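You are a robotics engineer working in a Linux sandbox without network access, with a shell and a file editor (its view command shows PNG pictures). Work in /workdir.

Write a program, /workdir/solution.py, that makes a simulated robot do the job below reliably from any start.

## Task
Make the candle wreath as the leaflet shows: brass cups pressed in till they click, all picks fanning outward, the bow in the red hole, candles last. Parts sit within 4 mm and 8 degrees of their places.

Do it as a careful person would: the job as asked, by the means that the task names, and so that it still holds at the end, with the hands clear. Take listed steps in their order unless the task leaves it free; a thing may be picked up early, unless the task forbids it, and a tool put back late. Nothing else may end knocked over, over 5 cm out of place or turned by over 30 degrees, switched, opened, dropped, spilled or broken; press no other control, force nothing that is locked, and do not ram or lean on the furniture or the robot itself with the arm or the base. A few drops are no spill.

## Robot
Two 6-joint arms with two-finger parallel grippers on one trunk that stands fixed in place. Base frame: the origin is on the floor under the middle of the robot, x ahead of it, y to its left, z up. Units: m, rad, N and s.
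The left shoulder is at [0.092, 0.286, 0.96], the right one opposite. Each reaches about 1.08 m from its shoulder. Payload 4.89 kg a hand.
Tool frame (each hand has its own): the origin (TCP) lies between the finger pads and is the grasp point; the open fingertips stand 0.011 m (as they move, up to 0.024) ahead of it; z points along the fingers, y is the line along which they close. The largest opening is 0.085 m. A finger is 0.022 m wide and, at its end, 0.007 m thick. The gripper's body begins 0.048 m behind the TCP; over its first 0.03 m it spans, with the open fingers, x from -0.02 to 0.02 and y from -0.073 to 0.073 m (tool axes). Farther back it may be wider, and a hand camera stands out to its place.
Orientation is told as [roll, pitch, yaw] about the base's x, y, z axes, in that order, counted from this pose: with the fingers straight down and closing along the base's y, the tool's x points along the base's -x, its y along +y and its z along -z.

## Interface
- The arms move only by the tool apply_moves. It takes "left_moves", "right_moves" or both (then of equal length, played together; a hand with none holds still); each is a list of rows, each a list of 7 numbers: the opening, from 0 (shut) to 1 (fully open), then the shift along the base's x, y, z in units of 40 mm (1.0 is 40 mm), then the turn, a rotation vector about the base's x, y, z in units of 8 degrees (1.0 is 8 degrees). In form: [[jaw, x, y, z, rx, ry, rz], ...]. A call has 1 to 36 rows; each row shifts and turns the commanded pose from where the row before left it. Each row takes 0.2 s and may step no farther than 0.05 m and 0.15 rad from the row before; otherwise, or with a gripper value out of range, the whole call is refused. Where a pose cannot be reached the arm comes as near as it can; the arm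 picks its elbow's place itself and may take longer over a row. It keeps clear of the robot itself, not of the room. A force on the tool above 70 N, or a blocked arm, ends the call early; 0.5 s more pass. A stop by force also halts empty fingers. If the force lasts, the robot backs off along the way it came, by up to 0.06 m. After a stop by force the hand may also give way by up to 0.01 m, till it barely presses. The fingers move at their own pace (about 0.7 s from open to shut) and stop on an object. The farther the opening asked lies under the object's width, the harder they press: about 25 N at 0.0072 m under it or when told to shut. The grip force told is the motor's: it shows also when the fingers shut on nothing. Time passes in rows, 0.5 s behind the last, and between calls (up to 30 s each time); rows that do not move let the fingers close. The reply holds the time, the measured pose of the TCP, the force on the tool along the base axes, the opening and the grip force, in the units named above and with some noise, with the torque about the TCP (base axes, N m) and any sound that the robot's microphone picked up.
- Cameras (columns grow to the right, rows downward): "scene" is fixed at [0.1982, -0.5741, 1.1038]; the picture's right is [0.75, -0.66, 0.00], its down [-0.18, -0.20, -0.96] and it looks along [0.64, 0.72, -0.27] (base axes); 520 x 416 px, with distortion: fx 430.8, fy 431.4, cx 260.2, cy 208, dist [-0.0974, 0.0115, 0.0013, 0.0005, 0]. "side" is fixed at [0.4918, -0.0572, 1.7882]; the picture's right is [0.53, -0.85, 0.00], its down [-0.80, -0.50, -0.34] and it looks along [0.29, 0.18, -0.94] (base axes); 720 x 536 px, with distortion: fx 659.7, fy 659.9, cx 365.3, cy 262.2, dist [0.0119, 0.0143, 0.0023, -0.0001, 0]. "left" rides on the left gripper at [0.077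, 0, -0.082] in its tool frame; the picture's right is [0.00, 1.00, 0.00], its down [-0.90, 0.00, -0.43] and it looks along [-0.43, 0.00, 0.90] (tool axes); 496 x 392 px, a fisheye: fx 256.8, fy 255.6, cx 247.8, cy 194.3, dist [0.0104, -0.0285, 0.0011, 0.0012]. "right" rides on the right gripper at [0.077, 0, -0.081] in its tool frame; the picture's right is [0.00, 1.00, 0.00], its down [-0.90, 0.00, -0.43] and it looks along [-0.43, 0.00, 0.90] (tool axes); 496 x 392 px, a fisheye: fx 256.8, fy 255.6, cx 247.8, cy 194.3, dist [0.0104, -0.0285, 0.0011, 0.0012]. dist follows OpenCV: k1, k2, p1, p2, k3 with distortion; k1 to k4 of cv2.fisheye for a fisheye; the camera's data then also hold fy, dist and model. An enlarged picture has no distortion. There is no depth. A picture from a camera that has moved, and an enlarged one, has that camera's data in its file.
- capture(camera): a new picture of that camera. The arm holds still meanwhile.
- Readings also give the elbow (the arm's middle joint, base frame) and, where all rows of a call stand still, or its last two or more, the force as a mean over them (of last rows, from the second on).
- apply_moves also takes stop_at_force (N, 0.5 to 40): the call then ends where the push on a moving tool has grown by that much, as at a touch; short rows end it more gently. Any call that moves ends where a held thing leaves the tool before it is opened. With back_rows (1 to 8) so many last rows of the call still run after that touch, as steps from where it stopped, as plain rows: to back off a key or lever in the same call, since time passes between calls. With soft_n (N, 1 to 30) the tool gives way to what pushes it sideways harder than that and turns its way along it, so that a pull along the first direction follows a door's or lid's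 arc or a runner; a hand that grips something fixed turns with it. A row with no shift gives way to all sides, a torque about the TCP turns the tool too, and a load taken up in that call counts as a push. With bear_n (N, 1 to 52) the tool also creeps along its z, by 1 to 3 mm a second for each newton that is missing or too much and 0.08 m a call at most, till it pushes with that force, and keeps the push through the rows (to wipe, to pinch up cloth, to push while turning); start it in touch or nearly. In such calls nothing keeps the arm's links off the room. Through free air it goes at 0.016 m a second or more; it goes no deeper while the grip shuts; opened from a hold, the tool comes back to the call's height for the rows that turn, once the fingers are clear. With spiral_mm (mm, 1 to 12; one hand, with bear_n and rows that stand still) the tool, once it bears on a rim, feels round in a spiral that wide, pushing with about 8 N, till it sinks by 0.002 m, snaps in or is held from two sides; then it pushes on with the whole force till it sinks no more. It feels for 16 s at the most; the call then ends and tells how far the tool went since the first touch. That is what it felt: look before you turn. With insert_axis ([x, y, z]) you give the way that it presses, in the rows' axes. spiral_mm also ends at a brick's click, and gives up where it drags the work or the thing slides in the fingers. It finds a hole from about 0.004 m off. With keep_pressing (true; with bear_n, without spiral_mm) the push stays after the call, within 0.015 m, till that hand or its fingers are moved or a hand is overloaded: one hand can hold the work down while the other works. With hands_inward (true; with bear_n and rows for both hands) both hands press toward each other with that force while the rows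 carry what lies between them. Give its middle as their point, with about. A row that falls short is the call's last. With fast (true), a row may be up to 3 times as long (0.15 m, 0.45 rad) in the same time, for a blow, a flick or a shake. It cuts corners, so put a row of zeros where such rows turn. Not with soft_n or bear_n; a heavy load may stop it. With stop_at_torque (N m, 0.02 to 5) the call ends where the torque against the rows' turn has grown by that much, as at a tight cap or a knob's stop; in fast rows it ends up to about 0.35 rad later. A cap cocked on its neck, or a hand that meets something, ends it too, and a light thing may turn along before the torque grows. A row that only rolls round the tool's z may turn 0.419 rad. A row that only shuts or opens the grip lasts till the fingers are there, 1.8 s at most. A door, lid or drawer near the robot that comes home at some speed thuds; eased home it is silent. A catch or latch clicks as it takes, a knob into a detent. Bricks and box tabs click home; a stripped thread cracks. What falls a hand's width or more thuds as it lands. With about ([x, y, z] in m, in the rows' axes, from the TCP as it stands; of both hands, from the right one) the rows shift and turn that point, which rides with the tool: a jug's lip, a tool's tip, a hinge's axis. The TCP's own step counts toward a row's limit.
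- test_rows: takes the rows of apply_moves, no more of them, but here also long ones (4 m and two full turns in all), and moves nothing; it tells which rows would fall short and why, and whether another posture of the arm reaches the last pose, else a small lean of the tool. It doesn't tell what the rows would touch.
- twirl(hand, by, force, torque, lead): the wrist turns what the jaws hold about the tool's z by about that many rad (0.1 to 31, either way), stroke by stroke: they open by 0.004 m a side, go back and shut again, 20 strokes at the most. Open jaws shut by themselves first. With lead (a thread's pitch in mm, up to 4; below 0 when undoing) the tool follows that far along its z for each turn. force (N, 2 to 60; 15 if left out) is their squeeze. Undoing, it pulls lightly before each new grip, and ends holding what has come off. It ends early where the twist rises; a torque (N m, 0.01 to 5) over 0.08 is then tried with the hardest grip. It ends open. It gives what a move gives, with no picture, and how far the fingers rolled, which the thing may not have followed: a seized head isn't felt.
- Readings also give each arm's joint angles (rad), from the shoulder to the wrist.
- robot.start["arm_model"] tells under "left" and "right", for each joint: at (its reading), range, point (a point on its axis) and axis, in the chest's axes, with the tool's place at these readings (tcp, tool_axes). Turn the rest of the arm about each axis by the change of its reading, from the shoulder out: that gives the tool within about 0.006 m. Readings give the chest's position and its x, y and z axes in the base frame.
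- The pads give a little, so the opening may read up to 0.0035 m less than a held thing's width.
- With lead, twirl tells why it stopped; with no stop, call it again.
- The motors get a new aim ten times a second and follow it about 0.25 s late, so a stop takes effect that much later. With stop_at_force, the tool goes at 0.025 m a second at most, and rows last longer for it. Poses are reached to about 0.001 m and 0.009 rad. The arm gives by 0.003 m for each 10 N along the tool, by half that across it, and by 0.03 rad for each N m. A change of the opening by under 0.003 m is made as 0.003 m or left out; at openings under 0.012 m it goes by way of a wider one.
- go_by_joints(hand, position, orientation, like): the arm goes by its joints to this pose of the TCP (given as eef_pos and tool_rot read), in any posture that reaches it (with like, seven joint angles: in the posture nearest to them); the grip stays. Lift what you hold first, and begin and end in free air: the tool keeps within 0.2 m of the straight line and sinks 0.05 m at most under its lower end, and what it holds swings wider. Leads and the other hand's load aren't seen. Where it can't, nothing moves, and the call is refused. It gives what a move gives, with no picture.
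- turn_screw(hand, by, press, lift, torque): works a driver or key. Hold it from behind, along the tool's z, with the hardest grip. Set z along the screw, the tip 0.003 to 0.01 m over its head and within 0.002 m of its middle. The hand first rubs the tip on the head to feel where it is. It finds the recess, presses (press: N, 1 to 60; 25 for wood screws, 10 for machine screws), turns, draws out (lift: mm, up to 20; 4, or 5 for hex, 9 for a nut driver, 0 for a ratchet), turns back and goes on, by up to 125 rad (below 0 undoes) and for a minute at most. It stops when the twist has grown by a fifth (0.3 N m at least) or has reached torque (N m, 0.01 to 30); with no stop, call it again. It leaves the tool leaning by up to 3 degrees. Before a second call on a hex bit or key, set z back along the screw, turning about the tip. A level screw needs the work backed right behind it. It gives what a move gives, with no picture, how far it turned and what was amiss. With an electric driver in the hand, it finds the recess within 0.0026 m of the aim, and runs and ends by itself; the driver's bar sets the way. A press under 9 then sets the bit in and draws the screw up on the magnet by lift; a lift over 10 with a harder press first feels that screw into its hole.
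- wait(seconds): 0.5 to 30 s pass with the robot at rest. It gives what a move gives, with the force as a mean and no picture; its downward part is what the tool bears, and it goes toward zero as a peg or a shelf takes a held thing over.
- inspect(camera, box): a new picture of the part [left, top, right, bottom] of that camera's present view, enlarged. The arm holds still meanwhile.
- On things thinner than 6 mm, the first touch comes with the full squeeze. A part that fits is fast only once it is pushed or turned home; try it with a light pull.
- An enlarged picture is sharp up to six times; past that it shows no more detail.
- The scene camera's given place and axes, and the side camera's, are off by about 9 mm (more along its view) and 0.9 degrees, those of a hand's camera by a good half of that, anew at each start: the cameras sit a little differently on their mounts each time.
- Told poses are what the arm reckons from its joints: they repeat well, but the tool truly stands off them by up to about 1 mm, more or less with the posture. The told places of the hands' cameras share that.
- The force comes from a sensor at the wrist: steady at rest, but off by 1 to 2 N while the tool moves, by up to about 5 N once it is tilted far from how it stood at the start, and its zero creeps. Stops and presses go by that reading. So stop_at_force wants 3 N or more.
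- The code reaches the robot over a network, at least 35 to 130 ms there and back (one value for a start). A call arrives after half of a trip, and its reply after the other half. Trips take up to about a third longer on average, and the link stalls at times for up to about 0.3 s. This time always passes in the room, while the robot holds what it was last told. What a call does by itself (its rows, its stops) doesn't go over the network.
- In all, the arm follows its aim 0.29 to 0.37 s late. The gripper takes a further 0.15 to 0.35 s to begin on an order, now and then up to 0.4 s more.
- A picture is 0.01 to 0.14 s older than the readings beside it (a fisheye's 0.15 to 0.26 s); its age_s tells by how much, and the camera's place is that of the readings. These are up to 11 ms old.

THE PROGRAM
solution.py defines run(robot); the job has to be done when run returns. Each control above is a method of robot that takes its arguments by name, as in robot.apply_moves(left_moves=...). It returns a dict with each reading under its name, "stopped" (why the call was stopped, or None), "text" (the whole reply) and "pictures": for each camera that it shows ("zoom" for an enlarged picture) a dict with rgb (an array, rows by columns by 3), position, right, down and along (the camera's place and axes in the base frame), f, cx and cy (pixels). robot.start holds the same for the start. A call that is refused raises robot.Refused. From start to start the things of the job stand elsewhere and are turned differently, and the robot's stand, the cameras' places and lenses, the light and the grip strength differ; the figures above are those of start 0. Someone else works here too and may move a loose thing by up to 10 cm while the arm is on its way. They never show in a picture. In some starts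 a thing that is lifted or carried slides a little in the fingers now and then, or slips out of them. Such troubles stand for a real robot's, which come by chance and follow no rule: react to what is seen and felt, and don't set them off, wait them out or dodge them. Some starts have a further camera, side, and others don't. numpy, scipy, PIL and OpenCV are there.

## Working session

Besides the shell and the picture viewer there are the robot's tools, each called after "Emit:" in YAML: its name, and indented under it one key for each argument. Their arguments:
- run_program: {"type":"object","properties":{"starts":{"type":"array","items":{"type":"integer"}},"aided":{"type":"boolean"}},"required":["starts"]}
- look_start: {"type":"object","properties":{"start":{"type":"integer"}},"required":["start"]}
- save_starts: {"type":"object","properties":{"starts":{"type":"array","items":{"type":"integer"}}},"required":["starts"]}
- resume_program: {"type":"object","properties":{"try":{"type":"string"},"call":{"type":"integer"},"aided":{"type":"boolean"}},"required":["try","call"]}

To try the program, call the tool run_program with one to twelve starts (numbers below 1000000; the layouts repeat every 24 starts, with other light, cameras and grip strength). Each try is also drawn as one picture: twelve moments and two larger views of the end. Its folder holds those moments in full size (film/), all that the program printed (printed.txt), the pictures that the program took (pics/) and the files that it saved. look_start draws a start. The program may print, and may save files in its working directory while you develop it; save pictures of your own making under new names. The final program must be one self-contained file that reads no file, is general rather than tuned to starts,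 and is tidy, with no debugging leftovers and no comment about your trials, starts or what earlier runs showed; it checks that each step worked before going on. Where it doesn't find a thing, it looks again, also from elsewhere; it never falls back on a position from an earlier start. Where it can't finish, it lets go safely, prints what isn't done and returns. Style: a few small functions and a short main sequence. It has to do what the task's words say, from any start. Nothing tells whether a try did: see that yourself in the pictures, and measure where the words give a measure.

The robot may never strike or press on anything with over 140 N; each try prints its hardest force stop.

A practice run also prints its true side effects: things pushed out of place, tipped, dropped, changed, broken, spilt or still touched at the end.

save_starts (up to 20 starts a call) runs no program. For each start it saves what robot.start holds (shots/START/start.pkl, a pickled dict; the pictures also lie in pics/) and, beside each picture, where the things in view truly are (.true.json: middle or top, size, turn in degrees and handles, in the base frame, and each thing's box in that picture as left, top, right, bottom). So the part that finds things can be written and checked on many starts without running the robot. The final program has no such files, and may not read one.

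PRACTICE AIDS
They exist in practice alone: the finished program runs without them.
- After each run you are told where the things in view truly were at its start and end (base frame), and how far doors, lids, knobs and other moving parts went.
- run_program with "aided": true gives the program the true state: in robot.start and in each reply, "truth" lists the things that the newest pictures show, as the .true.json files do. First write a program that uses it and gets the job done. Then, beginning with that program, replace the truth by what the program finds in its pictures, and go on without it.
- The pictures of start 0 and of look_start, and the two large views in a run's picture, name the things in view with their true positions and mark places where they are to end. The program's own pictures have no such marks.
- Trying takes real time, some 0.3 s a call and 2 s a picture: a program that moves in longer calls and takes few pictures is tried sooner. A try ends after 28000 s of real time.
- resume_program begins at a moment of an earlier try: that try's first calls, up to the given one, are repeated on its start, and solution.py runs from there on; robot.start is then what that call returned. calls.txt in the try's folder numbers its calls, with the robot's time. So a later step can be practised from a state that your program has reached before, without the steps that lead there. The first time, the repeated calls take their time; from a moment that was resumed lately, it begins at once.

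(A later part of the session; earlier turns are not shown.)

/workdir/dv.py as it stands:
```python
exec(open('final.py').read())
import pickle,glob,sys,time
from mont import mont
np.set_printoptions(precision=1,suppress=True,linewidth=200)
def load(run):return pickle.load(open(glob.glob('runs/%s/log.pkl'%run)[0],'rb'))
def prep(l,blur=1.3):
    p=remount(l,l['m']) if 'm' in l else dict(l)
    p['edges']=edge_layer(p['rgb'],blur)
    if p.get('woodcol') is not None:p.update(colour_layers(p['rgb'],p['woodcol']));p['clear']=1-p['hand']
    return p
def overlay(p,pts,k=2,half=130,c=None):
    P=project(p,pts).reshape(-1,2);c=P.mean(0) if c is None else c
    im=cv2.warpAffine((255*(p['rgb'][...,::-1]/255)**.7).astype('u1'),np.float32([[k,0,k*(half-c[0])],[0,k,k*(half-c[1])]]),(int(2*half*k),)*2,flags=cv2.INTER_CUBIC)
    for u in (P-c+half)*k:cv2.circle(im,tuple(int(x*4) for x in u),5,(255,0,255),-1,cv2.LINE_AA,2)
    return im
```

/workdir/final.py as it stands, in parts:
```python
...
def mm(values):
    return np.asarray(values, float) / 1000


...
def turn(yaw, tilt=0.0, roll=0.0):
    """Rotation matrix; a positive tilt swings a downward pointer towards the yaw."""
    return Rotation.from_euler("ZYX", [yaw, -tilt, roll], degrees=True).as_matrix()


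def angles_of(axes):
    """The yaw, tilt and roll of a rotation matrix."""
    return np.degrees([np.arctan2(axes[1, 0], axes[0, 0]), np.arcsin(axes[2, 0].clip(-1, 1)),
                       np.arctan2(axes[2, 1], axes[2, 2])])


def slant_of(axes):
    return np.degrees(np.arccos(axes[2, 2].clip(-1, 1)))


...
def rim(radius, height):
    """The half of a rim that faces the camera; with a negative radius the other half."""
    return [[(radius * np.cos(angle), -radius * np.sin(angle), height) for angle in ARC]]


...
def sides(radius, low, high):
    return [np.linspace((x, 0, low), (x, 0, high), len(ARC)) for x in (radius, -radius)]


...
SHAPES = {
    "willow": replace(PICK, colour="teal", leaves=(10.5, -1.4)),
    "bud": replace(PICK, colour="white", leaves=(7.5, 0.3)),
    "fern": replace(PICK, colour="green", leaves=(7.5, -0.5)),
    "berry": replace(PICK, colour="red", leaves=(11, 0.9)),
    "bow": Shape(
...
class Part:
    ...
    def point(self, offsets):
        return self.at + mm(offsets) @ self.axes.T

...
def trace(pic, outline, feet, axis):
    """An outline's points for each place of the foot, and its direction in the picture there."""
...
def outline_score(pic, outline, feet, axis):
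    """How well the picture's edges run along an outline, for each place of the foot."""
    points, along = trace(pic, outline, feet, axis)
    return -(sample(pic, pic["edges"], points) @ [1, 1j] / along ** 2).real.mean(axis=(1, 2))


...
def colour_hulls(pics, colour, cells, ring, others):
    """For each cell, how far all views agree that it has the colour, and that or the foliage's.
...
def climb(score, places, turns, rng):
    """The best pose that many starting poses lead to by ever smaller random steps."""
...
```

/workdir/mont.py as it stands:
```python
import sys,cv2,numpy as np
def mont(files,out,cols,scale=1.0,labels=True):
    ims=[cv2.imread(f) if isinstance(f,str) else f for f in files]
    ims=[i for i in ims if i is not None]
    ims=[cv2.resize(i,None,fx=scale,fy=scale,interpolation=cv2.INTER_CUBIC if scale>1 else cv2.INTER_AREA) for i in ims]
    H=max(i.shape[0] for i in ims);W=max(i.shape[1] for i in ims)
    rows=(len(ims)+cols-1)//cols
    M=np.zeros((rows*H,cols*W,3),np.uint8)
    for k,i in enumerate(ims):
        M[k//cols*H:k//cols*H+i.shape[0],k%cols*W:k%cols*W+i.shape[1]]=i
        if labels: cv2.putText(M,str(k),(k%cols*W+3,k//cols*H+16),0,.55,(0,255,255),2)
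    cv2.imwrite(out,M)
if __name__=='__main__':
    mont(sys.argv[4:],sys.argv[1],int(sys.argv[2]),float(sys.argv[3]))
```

```bash
cd /workdir && cat > lg.sh <<'E'
#!/bin/sh
# lg.sh run from to : log lines between two call numbers, without looking-round moves
awk -v a=$2 -v b=$3 '/^  [0-9]+ /{n=$1} n>=a&&n<=b' runs/$1/log.txt | grep -v -e ' face ' -e ' PIC .*look_round' -e 'PIC .*sight_ring' -e ' park ' -e sight_ring | sed -E 's/stopped in row [0-9]+ \([a-z]+ hand\): //; s/the force on the tool changed.*/TOUCH/; s/\{.stop_at_force.: ([0-9]+)\}/<\1N/' | cut -c1-${4:-200}
E
chmod +x lg.sh; ./lg.sh 020_start2 229 360
```

```text
  229 r 459 carry [0.8337, -0.1113, 0.8526] [  0.1 -19.8 -23.4] F[-0.5, -0.6, -0.4] w0.0456   
DROP
  230 r 461 carry [0.8337, -0.1113, 0.8526] [  0.1 -19.8 -23.4] F[-0.4, -0.6, -0.6] w0.0000   
  231 r 462 let_go [0.8337, -0.1113, 0.8526] [  0.1 -19.8 -23.4] F[-0.5, -0.6, -0.5] w0.0269   
  232 r 464 let_go [0.8335, -0.1111, 0.9109] [  0.1 -19.8 -23.4] F[-0.8, -0.5, -1.0] w0.0269   
fit_ring -> [[0.798, -0.026, 0.766, 89.792] [-0.0, -0.0, -0.0, -0.0, 0.002, -0.003]] (1.3s)
find_loose -> bud([0.7915, -0.2104, 0.7682] y25.7 t100 hNone s0.12) (4.5s)
find_loose -> bud([0.8433, 0.0859, 0.7446] y-178.4 t51 hNone s0.21) (4.8s)
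find_loose -> bud([0.6655, 0.4354, 0.861] y-159.3 t71 hNone s0.17) (4.9s)
find_loose -> bud([0.745, -0.1787, 0.7638] y-25.0 t120 hNone s0.23) (5.3s)
find_loose -> bud([0.7451, -0.1797, 0.7651] y-18.9 t124 hNone s0.34) (3.5s)
TRANSFER [bud([0.7451, -0.1797, 0.7651] y-18.9 t124 hNone s0.34) plan(right c63.9 [0.736, -0.205, 0.774, -109.149, -33.662, -0.533] -> bud([0.7541, -0.0402, 0.752] y0.0 t43 hNone s0.00))]
  309 r 641 take [0.7356, -0.2026, 0.9102] [  -0.5   33.7 -109.1] F[-0.5, 0.4, 0.4] w0.0272   
  310 r 643 take [0.7355, -0.2032, 0.823] [  -0.5   33.7 -109. ] F[-0.9, 0.9, 0.6] w0.0272   
  311 r 645 take [0.7367, -0.2025, 0.7968] [  -0.4   33.7 -108.9] F[-0.4, 2.1, 0.8] w0.0272 <8N TOUCH
take -> None (0.0s)
  312 r 646 let_go [0.7362, -0.2028, 0.797] [  -0.5   33.7 -108.9] F[-0.1, 3.3, 1.1] w0.0272   
  313 r 649 let_go [0.7358, -0.2036, 0.9114] [  -0.5   33.7 -109. ] F[-0.6, 0.9, 0.3] w0.0272   
fit_ring -> [[0.798, -0.026, 0.766, -22.768] [-0.0, -0.0, -0.0, 0.0, 0.002, -0.002]] (1.4s)
find_loose -> bud([0.7455, -0.1796, 0.7647] y-15.8 t119 hNone s0.29) (5.0s)
find_loose -> bud([0.7452, -0.1797, 0.7648] y-15.3 t124 hNone s0.34) (3.4s)
TRANSFER [bud([0.7452, -0.1797, 0.7648] y-15.3 t124 hNone s0.34) plan(right c60.0 [0.737, -0.208, 0.771, -110.582, -43.622, -7.653] -> bud([0.7551, -0.0411, 0.7531] y0.0 t33 hNone s0.00))]
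  351 r 737 take [0.7371, -0.2076, 0.9138] [  -7.5   42.2 -103.9] F[-0.7, 1.2, 0.8] w0.0275   
  352 r 739 take [0.7357, -0.2075, 0.8208] [  -7.7   43.8 -110.6] F[-0.4, 1.3, 0.6] w0.0275   
  353 r 741 take [0.7362, -0.2072, 0.8036] [  -7.5   43.8 -110.4] F[-0.5, 1.5, 3.1] w0.0272 <8N TOUCH
take -> None (0.0s)
  354 r 742 let_go [0.7359, -0.2078, 0.8037] [  -7.6   43.8 -110.5] F[-0.5, 2.1, 3.2] w0.0275   
  355 r 744 let_go [0.7364, -0.2076, 0.9137] [  -7.6   43.7 -110.5] F[-0.4, 1.2, 1.0] w0.0275   
```

```bash
cd /workdir && ./lg.sh 020_start3 305 480 160; python3 - <<'E'
from dv import *
for r,n in(('020_start2',300),('020_start3',335),('020_start4',745)):
    L=load(r);print(r,[(i,l['n']) for i,l in enumerate(L) if l['tag'][0]=='look_round' and abs(l['n']-n)<12])
E
```

```text
  305 l 588 carry [0.7243, 0.1267, 0.873] [  0.  -14.4 118.2] F[0.2, -0.3, 0.2] w0.0456   
DROP
  306 l 590 carry [0.7243, 0.1267, 0.873] [  0.  -14.4 118.2] F[0.0, 0.0, -0.2] w0.0000   
  307 l 591 let_go [0.7243, 0.1267, 0.873] [  0.  -14.4 118.2] F[-0.1, 0.2, -0.3] w0.0268   
  308 l 592 let_go [0.725, 0.1273, 0.9108] [ 1.000e-01 -1.470e+01  1.182e+02] F[-0.6, 0.0, -0.3] w0.0268   
fit_ring -> [[0.799, 0.026, 0.765, 157.115] [-0.0, -0.0, 0.0, -0.001, 0.0, 0.0]] (1.5s)
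find_loose -> willow([0.6984, 0.1311, 0.7621] y-101.6 t98 hNone s0.11) (5.2s)
find_loose -> willow([0.6984, 0.1317, 0.7638] y157.3 t99 hNone s0.14) (4.6s)
find_loose -> willow([0.7299, 0.1424, 0.7263] y-130.4 t51 hNone s0.18) (4.9s)
find_loose -> willow([0.7622, -0.0824, 0.7481] y62.5 t69 hNone s0.13) (5.2s)
find_loose -> willow([0.7112, 0.1118, 0.7469] y89.1 t62 hNone s0.12) (3.6s)
fit_ring -> [[0.799, 0.026, 0.766, 89.695] [-0.0, -0.0, -0.0, -0.001, 0.001, -0.001]] (1.6s)
find_loose -> willow([0.6973, 0.1317, 0.76] y-86.5 t92 hNone s0.12) (4.7s)
find_loose -> willow([0.6983, 0.132, 0.7635] y151.6 t98 hNone s0.14) (4.5s)
find_loose -> willow([0.7287, 0.142, 0.7283] y-131.4 t52 hNone s0.19) (4.8s)
find_loose -> willow([0.761, -0.0846, 0.7506] y55.0 t68 hNone s0.12) (4.7s)
find_loose -> willow([0.7118, 0.1118, 0.7478] y73.5 t60 hNone s0.12) (3.2s)
fit_ring -> [[0.799, 0.026, 0.765, 157.417] [-0.002, -0.001, 0.001, -0.0, 0.006, -0.003]] (1.4s)
find_loose -> willow([0.6972, 0.1314, 0.7597] y-118.3 t94 hNone s0.13) (4.9s)
020_start2 [(99, 289), (100, 291), (101, 293), (102, 295), (103, 298), (104, 300), (105, 302), (106, 304), (107, 306), (108, 308)]
020_start3 [(113, 324), (114, 326), (115, 328), (116, 330), (117, 333), (118, 335), (119, 337), (120, 339), (121, 341), (122, 343), (123, 345)]
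020_start4 [(260, 735), (261, 737), (262, 739), (263, 741), (264, 743), (265, 745), (266, 748), (267, 750), (268, 752), (269, 754), (270, 756)]
```

```bash
cd /workdir && python3 - <<'E'
from dv import *
ims=[]
for r,I,pt in(('020_start2',(104,105,107,108),(.76,-.2,.76)),('020_start3',(113,115,117,118),(.715,.133,.755)),('020_start4',(266,267,269,270),(.78,.119,.76))):
    L=load(r)
    for i in I:
        l=L[i];z=l.get('model')!='fisheye'
        ims.append(cv2.resize(overlay(l,np.array([pt]),1 if z else 3,240 if z else 70),(320,320)))
mont(ims,'v/a.png',4,1)
E
./lg.sh 020_start4 598 770 170
```

```text
  598 r 1188 carry [0.7212, 0.1007, 0.9149] [  0.1 -20.3   6.5] F[-0.7, 1.1, 0.8] w0.0456   
DROP
  599 r 1190 carry [0.7212, 0.1007, 0.915] [  0.1 -20.3   6.5] F[-0.7, 1.1, 0.8] w0.0000   
  600 r 1192 let_go [0.7212, 0.1007, 0.915] [  0.1 -20.3   6.5] F[-0.8, 1.3, 0.9] w0.0301   
  601 r 1194 let_go [0.7214, 0.1007, 0.9101] [  0.1 -20.3   6.5] F[-0.4, 1.2, 1.9] w0.0301   
fit_ring -> None (0.6s)
find_loose -> bow([0.7447, 0.0635, 0.7768] y-137.1 t43 hNone s0.30) (4.2s)
find_loose -> bow([0.7441, 0.0644, 0.7786] y-142.4 t47 hNone s0.37) (3.2s)
TRANSFER [bow([0.7441, 0.0644, 0.7786] y-142.4 t47 hNone s0.37) plan(left c39.5 [0.763, 0.047, 0.814, -42.687, 3.314, 8.69] -> bow([0.8208, 0.1413, 0.7539] y0.0 t3 hNone 
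  638 l 1285 take [0.7624, 0.0477, 0.8652] [  8.8  -3.4 -42.5] F[-0.4, -0.6, 0.2] w0.0304   
  639 l 1287 take [0.7622, 0.0468, 0.8356] [  8.8  -3.4 -42.5] F[-0.1, -0.8, -0.4] w0.0304 <8N TOUCH
take -> None (0.0s)
  640 l 1288 let_go [0.7625, 0.0476, 0.8358] [  8.8  -3.4 -42.5] F[-0.2, -0.8, -0.4] w0.0304   
  641 l 1290 let_go [0.7618, 0.0473, 0.9162] [  8.8  -3.4 -42.5] F[0.4, -0.4, -1.8] w0.0304   
fit_ring -> None (0.6s)
find_loose -> bow([0.7417, 0.0697, 0.7766] y-145.6 t54 hNone s0.35) (4.6s)
find_loose -> bow([0.7412, 0.0695, 0.778] y-97.5 t56 hNone s0.36) (3.0s)
TRANSFER [bow([0.7412, 0.0695, 0.778] y-97.5 t56 hNone s0.36) plan(left c28.1 [0.759, 0.048, 0.825, -64.126, -5.756, -8.12] -> bow([0.7604, 0.1476, 0.7539] y0.0 t3 hNone 
  677 l 1375 take [0.7606, 0.0486, 0.8762] [ -8.    5.7 -64.1] F[0.6, 0.6, -0.1] w0.0304   
  678 l 1378 take [0.7601, 0.0478, 0.8262] [ -8.    5.7 -64.1] F[0.8, 0.1, -0.3] w0.0301 <8N  
  679 l 1379 take [0.7583, 0.0472, 0.8275] [ -8.3   5.6 -64.2] F[-2.0, -1.6, 2.0] w0.0155   
take -> [[0.023, 0.0, 0.052] [[-0.62, -0.164, -0.767], [-0.255, 0.967, -0.0], [0.742, 0.196, -0.641]]] (0.0s)
  680 l 1381 carry [0.7594, 0.0481, 0.8788] [ -8.3   5.8 -64.2] F[0.9, 0.4, -0.8] w0.0155   
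  681 l 1384 carry [0.743, 0.1624, 0.8506] [ -0.3 -47.1 -39.7] F[-0.4, -1.5, -0.5] w0.0155   
  682 l 1387 set_down [0.7438, 0.1629, 0.8054] [  0.3 -47.1 -40.1] F[0.1, -1.4, 1.3] w0.0149 <6N TOUCH
  683 l 1388 let_go [0.7433, 0.1619, 0.8056] [  0.3 -47.1 -40.1] F[-0.2, -2.0, -1.0] w0.0304   
  684 l 1391 let_go [0.743, 0.1622, 0.908] [  0.3 -47.1 -40.1] F[-0.4, -1.6, -1.1] w0.0304   
fit_ring -> None (0.6s)
find_loose -> bow([0.7746, 0.1456, 0.7466] y-94.3 t90 hNone s0.34) (4.3s)
find_loose -> bow([0.7746, 0.1459, 0.7489] y-93.8 t91 hNone s0.40) (3.1s)
TRANSFER [bow([0.7746, 0.1459, 0.7489] y-93.8 t91 hNone s0.40) plan(left c53.7 [0.809, 0.146, 0.769, -4.245, -11.271, 3.798] -> bow([0.7847, 0.1127, 0.7533] y0.0 t21 hNon
  720 l 1466 take [0.8085, 0.1468, 0.8198] [ 3.8 11.2 -4.2] F[0.0, 0.3, 0.3] w0.0301   
  721 l 1468 take [0.8092, 0.1465, 0.7932] [ 3.8 11.2 -4.2] F[0.6, 0.4, -1.1] w0.0304 <8N TOUCH
take -> None (0.0s)
  722 l 1469 let_go [0.8092, 0.1464, 0.7936] [ 3.8 11.2 -4.2] F[0.4, 0.3, -1.3] w0.0304   
  723 l 1471 let_go [0.8089, 0.1465, 0.9131] [ 3.8 11.2 -4.2] F[0.8, 0.4, -1.3] w0.0304   
fit_ring -> None (0.7s)
find_loose -> bow([0.773, 0.1459, 0.7476] y-92.4 t91 hNone s0.36) (4.3s)
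find_loose -> bow([0.7734, 0.1456, 0.749] y-93.1 t92 hNone s0.41) (3.0s)
TRANSFER [bow([0.7734, 0.1456, 0.749] y-93.1 t92 hNone s0.41) plan(left c55.1 [0.808, 0.146, 0.768, -4.37, -12.039, 3.446] -> bow([0.7847, 0.1127, 0.7533] y0.0 t21 hNone 
  759 l 1545 take [0.8072, 0.1468, 0.819] [ 3.6 12.  -4.3] F[0.5, 0.4, -0.7] w0.0301   
  760 l 1548 take [0.8092, 0.146, 0.7771] [ 3.4 11.9 -4.3] F[1.2, -0.1, 1.3] w0.0301 <8N TOUCH
take -> None (0.0s)
  761 l 1549 let_go [0.8092, 0.1459, 0.7772] [ 3.6 11.9 -4.3] F[1.0, -0.1, -0.6] w0.0301   
  762 l 1552 let_go [0.809, 0.1456, 0.9133] [ 3.6 11.9 -4.3] F[1.1, 0.7, -2.0] w0.0301   
```

View /workdir/v/a.png

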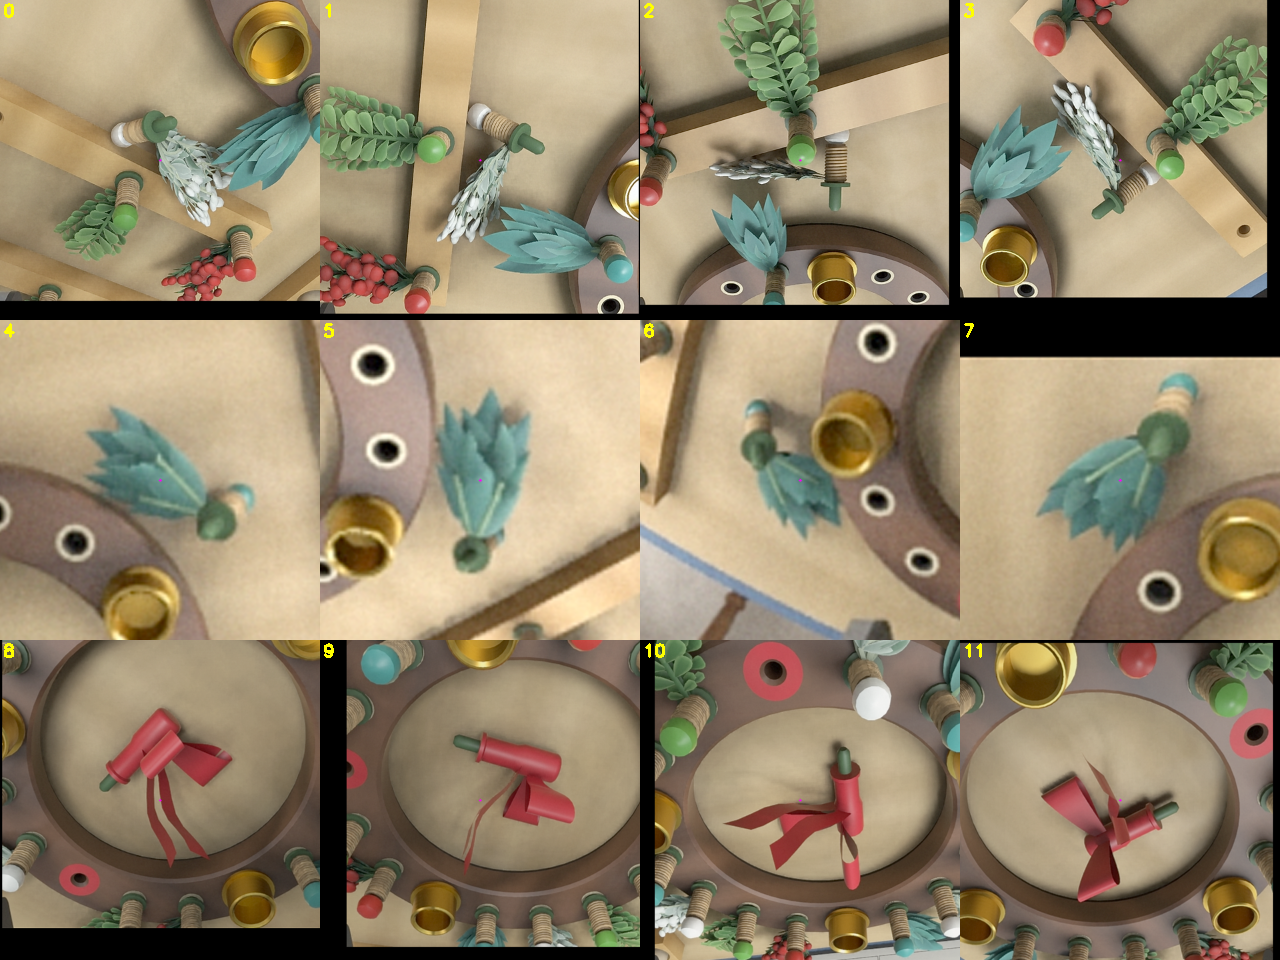

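```bash
cd /workdir && cat > looks.py <<'E'
from dv import *
S=[]
for d in sorted(glob.glob('runs/0[12][0-9]_*')):
    if d<'runs/018':continue
    G={}
    for l in pickle.load(open(d+'/log.pkl','rb')):
        k=l['cur'].get('look')
        if k:G.setdefault(k['id'],[]).append(l)
    seen=set()
    for n,P in G.items():
        k=P[0]['cur']['look'];O=[Part(**p) for p in k['parts']]
        T=[t for l in P for t in l['truth'] or [] if k['kind'] in t['name']]
        mids=[o.point({'bow':(30,0,20),'candle':(0,0,49)}.get(o.kind,(31,0,12))) for o in O if o.kind==k['kind']]
        T=[t for t in T if all(np.linalg.norm(m-t['centre'])>.015 for m in mids)]
        t=T[-1] if T else None
        key=(k['kind'],k['close'],tuple((np.array(k['point'][:2])/.05).round()),t and (tuple((np.array(t['centre'])/.01).round()),t['tilt']//10))
        if key in seen:continue
        seen.add(key)
        S.append(dict(run=d[5:],n=n,kind=k['kind'],close=k['close'],point=k['point'],parts=k['parts'],truth=t,pics=[{a:b for a,b in l.items() if a not in('cur','truth')} for l in P]))
pickle.dump(S,open('looks.pkl','wb'))
for i,s in enumerate(S):
    t=s['truth'];print(i,s['run'][2:],s['n'],s['kind'],'C' if s['close'] else 'w',len(s['pics']),t and 'd%.0f t%d'%(1e3*abs(np.array(t['centre'][:2])-s['point'][:2]).max(),t['tilt']),end=' | ')
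E
python3 looks.py
```

```text
0 8_start1 245 berry w 6 d22 t29 | 1 8_start1 257 berry C 6 d8 t29 | 2 0_start2 90 cup w 6 None | 3 0_start2 102 cup C 6 None | 4 0_start2 176 willow w 6 d61 t18 | 5 0_start2 188 willow C 6 d5 t18 | 6 0_start2 243 bud w 6 d87 t124 | 7 0_start2 256 bud w 6 d172 t124 | 8 0_start2 269 bud w 6 d442 t124 | 9 0_start2 282 bud w 6 d98 t124 | 10 0_start2 295 bud C 6 d7 t124 | 11 0_start2 324 bud w 6 d27 t124 | 12 0_start2 660 bud w 6 d29 t126 | 13 0_start3 90 cup w 6 None | 14 0_start3 102 cup C 6 None | 15 0_start3 163 willow w 6 d76 t72 | 16 0_start3 175 willow C 6 d6 t72 | 17 0_start3 203 willow w 6 d34 t105 | 18 0_start3 215 willow C 6 d7 t105 | 19 0_start3 246 willow w 6 d35 t18 | 20 0_start3 258 willow C 6 d7 t18 | 21 0_start3 318 willow w 6 d9 t152 | 22 0_start3 330 willow w 6 d107 t152 | 23 0_start3 343 willow w 6 d163 t152 | 24 0_start3 355 willow w 6 d377 t152 | 25 0_start3 368 willow C 6 d4 t152 | 26 0_start3 391 willow w 6 d15 t152 | 27 0_start4 91 cup w 6 None | 28 0_start4 103 cup C 5 None | 29 0_start4 190 bud w 5 d72 t3 | 30 0_start4 200 bud C 5 d6 t3 | 31 0_start4 259 bud w 6 d72 t93 | 32 0_start4 271 bud w 6 d33 t93 | 33 0_start4 284 bud w 6 d303 t93 | 34 0_start4 296 bud w 6 d237 t93 | 35 0_start4 309 bud C 4 d8 t93 | 36 0_start4 336 bud w 6 d36 t17 | 37 0_start4 348 bud w 6 d18 t17 | 38 0_start4 361 bud w 6 d252 t17 | 39 0_start4 373 bud w 6 d288 t17 | 40 0_start4 386 bud C 6 d12 t17 | 41 0_start4 530 berry w 6 d83 t31 | 42 0_start4 543 berry C 4 d7 t31 | 43 0_start4 612 bow w 6 d67 t47 | 44 0_start4 624 bow C 6 d8 t47 | 45 0_start4 651 bow w 6 d27 t56 | 46 0_start4 663 bow C 6 d5 t56 | 47 0_start4 694 bow w 6 d46 t90 | 48 0_start4 706 bow C 6 d6 t90 | 49 0_start4 889 bow w 6 d25 t90 | 50 0_start4 901 bow C 6 d6 t90 | 
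```

```bash
cd /workdir && nproc && cat > t45.py <<'E'
import os;os.environ['OMP_NUM_THREADS']=os.environ['OPENBLAS_NUM_THREADS']='1'
from dv import *
from multiprocessing import Pool
from scipy.ndimage import uniform_filter,gaussian_filter
cv2.setNumThreads(1)
S=[dict(s,others=[Part(**p) for p in s['parts']]) for s in pickle.load(open('looks.pkl','rb')) if not s['close']]
C=pickle.load(open('drops.pkl','rb'));R=pickle.load(open('found.pkl','rb'))
for i,c in enumerate(C):
    if i in(5,7,23,36):continue
    o=[Part(p['kind'],p['at'],p['yaw'],0 if p['in_ring'] else None) for p in c['parts']]+[Part(C[d]['kind'],R[d][0],lie=R[d][1]) for d in range(i) if C[d]['run']==c['run'] and d in R]
    S.append(dict(c,others=o,truth=c['truth'] or dict(centre=R[i][0],tilt=-1)))
def blob(pics,kind,point,others):
    ring=pics[0]['ringpose'];reach=.16
    corner=np.r_[point[:2]-reach,ring[2]-.036];size=(np.array([2*reach,2*reach,.12])/.003).astype(int)
    cells=corner+.003*np.moveaxis(np.indices(size),0,-1)
    h=colour_hulls(pics,SHAPES[kind].colour,cells,ring,others)[...,0]
    g=gaussian_filter(h**2,2.5);return cells.reshape(-1,3)[g.argmax()],g.max()
def one(i):
    s=S[i];pics=[prep(l,.9) for l in s['pics']];p,v=blob(pics,s['kind'],s['point'],s['others']);t=s['truth']
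    neg=[(blob(pics,k,s['point'],s['others'])[1],k) for k in('cup','willow','bud','fern','berry') if SHAPES[k].colour!=SHAPES[s['kind']].colour]
    return '%s %.2f %s n%.2f%s'%(s['kind'][:3],v,t and 'd%.0f e%.0f'%(1e3*abs(np.array(t['centre'][:2])-s['point'][:2]).max(),1e3*np.linalg.norm((p-t['centre'])[:2])),max(neg)[0],max(neg)[1][:3])
if __name__=='__main__':print(' | '.join(Pool(2).map(one,range(len(S)),1)))
E
time python3 t45.py
```

```text
2
ber 0.44 d22 e5 n0.55bud | cup 0.42 None n0.31bud | wil 0.61 d61 e6 n0.51bud | bud 0.48 d87 e13 n0.28ber | bud 0.33 d172 e13 n0.30ber | bud 0.28 d442 e339 n0.06fer | bud 0.25 d98 e164 n0.10fer | bud 0.39 d27 e245 n0.26ber | bud 0.36 d29 e236 n0.29fer | cup 0.33 None n0.39bud | wil 0.09 d76 e36 n0.68bud | wil 0.23 d34 e8 n0.66bud | wil 0.62 d35 e7 n0.31bud | wil 0.53 d9 e6 n0.51bud | wil 0.59 d107 e4 n0.31ber | wil 0.13 d163 e5 n0.27bud | wil 0.03 d377 e242 n0.26bud | wil 0.50 d15 e8 n0.52bud | cup 0.36 None n0.62bud | bud 0.57 d72 e10 n0.29ber | bud 0.64 d72 e192 n0.32ber | bud 0.34 d33 e12 n0.31ber | bud 0.27 d303 e266 n0.04fer | bud 0.25 d237 e158 n0.09fer | bud 0.68 d36 e11 n0.31ber | bud 0.67 d18 e11 n0.31ber | bud 0.27 d252 e244 n0.03fer | bud 0.25 d288 e218 n0.09fer | ber 0.35 d83 e8 n0.38bud | bow 0.36 d67 e14 n0.50bud | bow 0.37 d27 e28 n0.52bud | bow 0.49 d46 e24 n0.56bud | bow 0.48 d25 e25 n0.30bud | cup 0.44 d11 e6 n0.61bud | cup 0.53 d5 e4 n0.38bud | bud 0.65 d19 e14 n0.31ber | fer 0.44 d27 e11 n0.50bud | ber 0.34 d51 e8 n0.56bud | bow 0.48 d21 e20 n0.56bud | can 0.48 d69 e14 n0.24ber | cup 0.36 d90 e6 n0.58bud | cup 0.49 d71 e5 n0.58bud | wil 0.08 d74 e39 n0.36bud | wil 0.42 d41 e3 n0.52bud | fer 0.57 d69 e8 n0.37bud | fer 0.47 d32 e11 n0.40bud | ber 0.41 d26 e6 n0.43bud | bow 0.41 d67 e18 n0.53bud | can 0.34 d53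 e3 n0.30fer | wil 0.41 d26 e6 n0.37bud | bud 0.65 d72 e13 n0.11fer | bud 0.67 d36 e12 n0.31ber | bow 0.41 d55 e27 n0.34bud | can 0.56 d70 e243 n0.06ber | can 0.30 d31 e2 n0.26ber | cup 0.42 d48 e8 n0.41bud | cup 0.53 d63 e1 n0.61bud | wil 0.62 d91 e9 n0.31bud | wil 0.62 d62 e7 n0.60bud | wil 0.48 d39 e6 n0.49bud | fer 0.14 d81 e14 n0.57bud | fer 0.60 d59 e9 n0.46bud | ber 0.27 d83 e216 n0.58bud | ber 0.39 d26 e6 n0.27bud | ber 0.45 d80 e5 n0.44bud | bow 0.57 d34 e13 n0.45bud | can 0.46 d108 e2 n0.30ber | can 0.44 d29 e7 n0.39cup
real	0m40.806s
user	1m7.634s
sys	0m11.842s
```

```bash
cd /workdir && cat > t46.py <<'E'
from dv import *
S=pickle.load(open('looks.pkl','rb'));s=S[25];pics=[prep(l) for l in s['pics']];t=s['truth'];print(t)
sh=SHAPES['willow'];rng=np.random.default_rng(0);mid=mm((31,0,12));full=rim(8.2,0)+rim(-8.2,0)+sides(6.2,8,24)+sides(3.5,-11,-3)
def sc(p,T):return sum(outline_score(q,full,p-T@mid,T[...,2]) for q in pics)/6-np.linalg.norm(p-t['centre'],axis=1)*10
T=np.array([turn(t['yaw']+rng.normal()*8,-28+rng.normal()*5,180+rng.normal()*10) for _ in range(300)])
p,A,v=climb(sc,t['centre']+rng.normal(size=(300,3))*.002,T,rng);f=p-A@mid;print(v,slant_of(A),angles_of(A),f*1e3)
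ims=[]
for q in pics:
    print([round(float(outline_score(q,[o],f[None],A[:,2])[0]),1) for o in sh.outline+sh.base+rim(-8.2,0)])
    ims.append(overlay(q,trace(q,sh.outline+sh.base,f[None],A[:,2])[0],2.6,80))
mont(ims,'v/a.png',3,1)
ring=pics[0]['ringpose'];O=[Part(**p) for p in s['parts']];P=Part('willow',f,lie=A)
for n,pts in(('core',sh.core),('spray',sh.spray),('peg',[(0,0,-10),(0,0,-4),(0,0,1)])):print(n,colour_hulls(pics,'teal',P.point(pts)[None],ring,O)[0].mean(0).round(2).tolist())
E
python3 t46.py
```

```text
{'name': 'willow pick', 'centre': [0.715, 0.133, 0.754], 'size': [0.08, 0.042, 0.051], 'yaw': -132.0, 'tilt': 152, 'foot_top_z': [0.711, 0.796]}
0.5108019932502733 153.06956617286917 [-128.7  -19.6  161.2] [734.4 151.1 774.7]
[0.7, 0.4, 0.1, 0.7, 0.3, 0.9, -0.1, 0.6, 0.8, -0.1]
[0.5, 0.1, 0.8, 0.4, -0.0, 0.8, 0.0, 0.5, 0.9, 0.3]
[0.7, 0.5, 0.3, 0.1, 0.2, 0.8, -0.2, 0.6, 0.8, 0.7]
[0.6, 0.4, 0.7, 0.2, -0.2, 0.6, -0.1, 0.8, 0.5, 0.4]
[0.7, 0.2, 0.1, 0.2, -0.2, -0.0, -0.0, 0.9, 0.8, 0.7]
[0.7, -0.1, 0.1, -0.3, 0.4, 0.5, -0.3, 0.7, 0.4, 0.6]
core [0.3199999928474426, 0.49000000953674316]
spray [0.5899999737739563, 0.6399999856948853]
peg [0.0, 0.8299999833106995]
```

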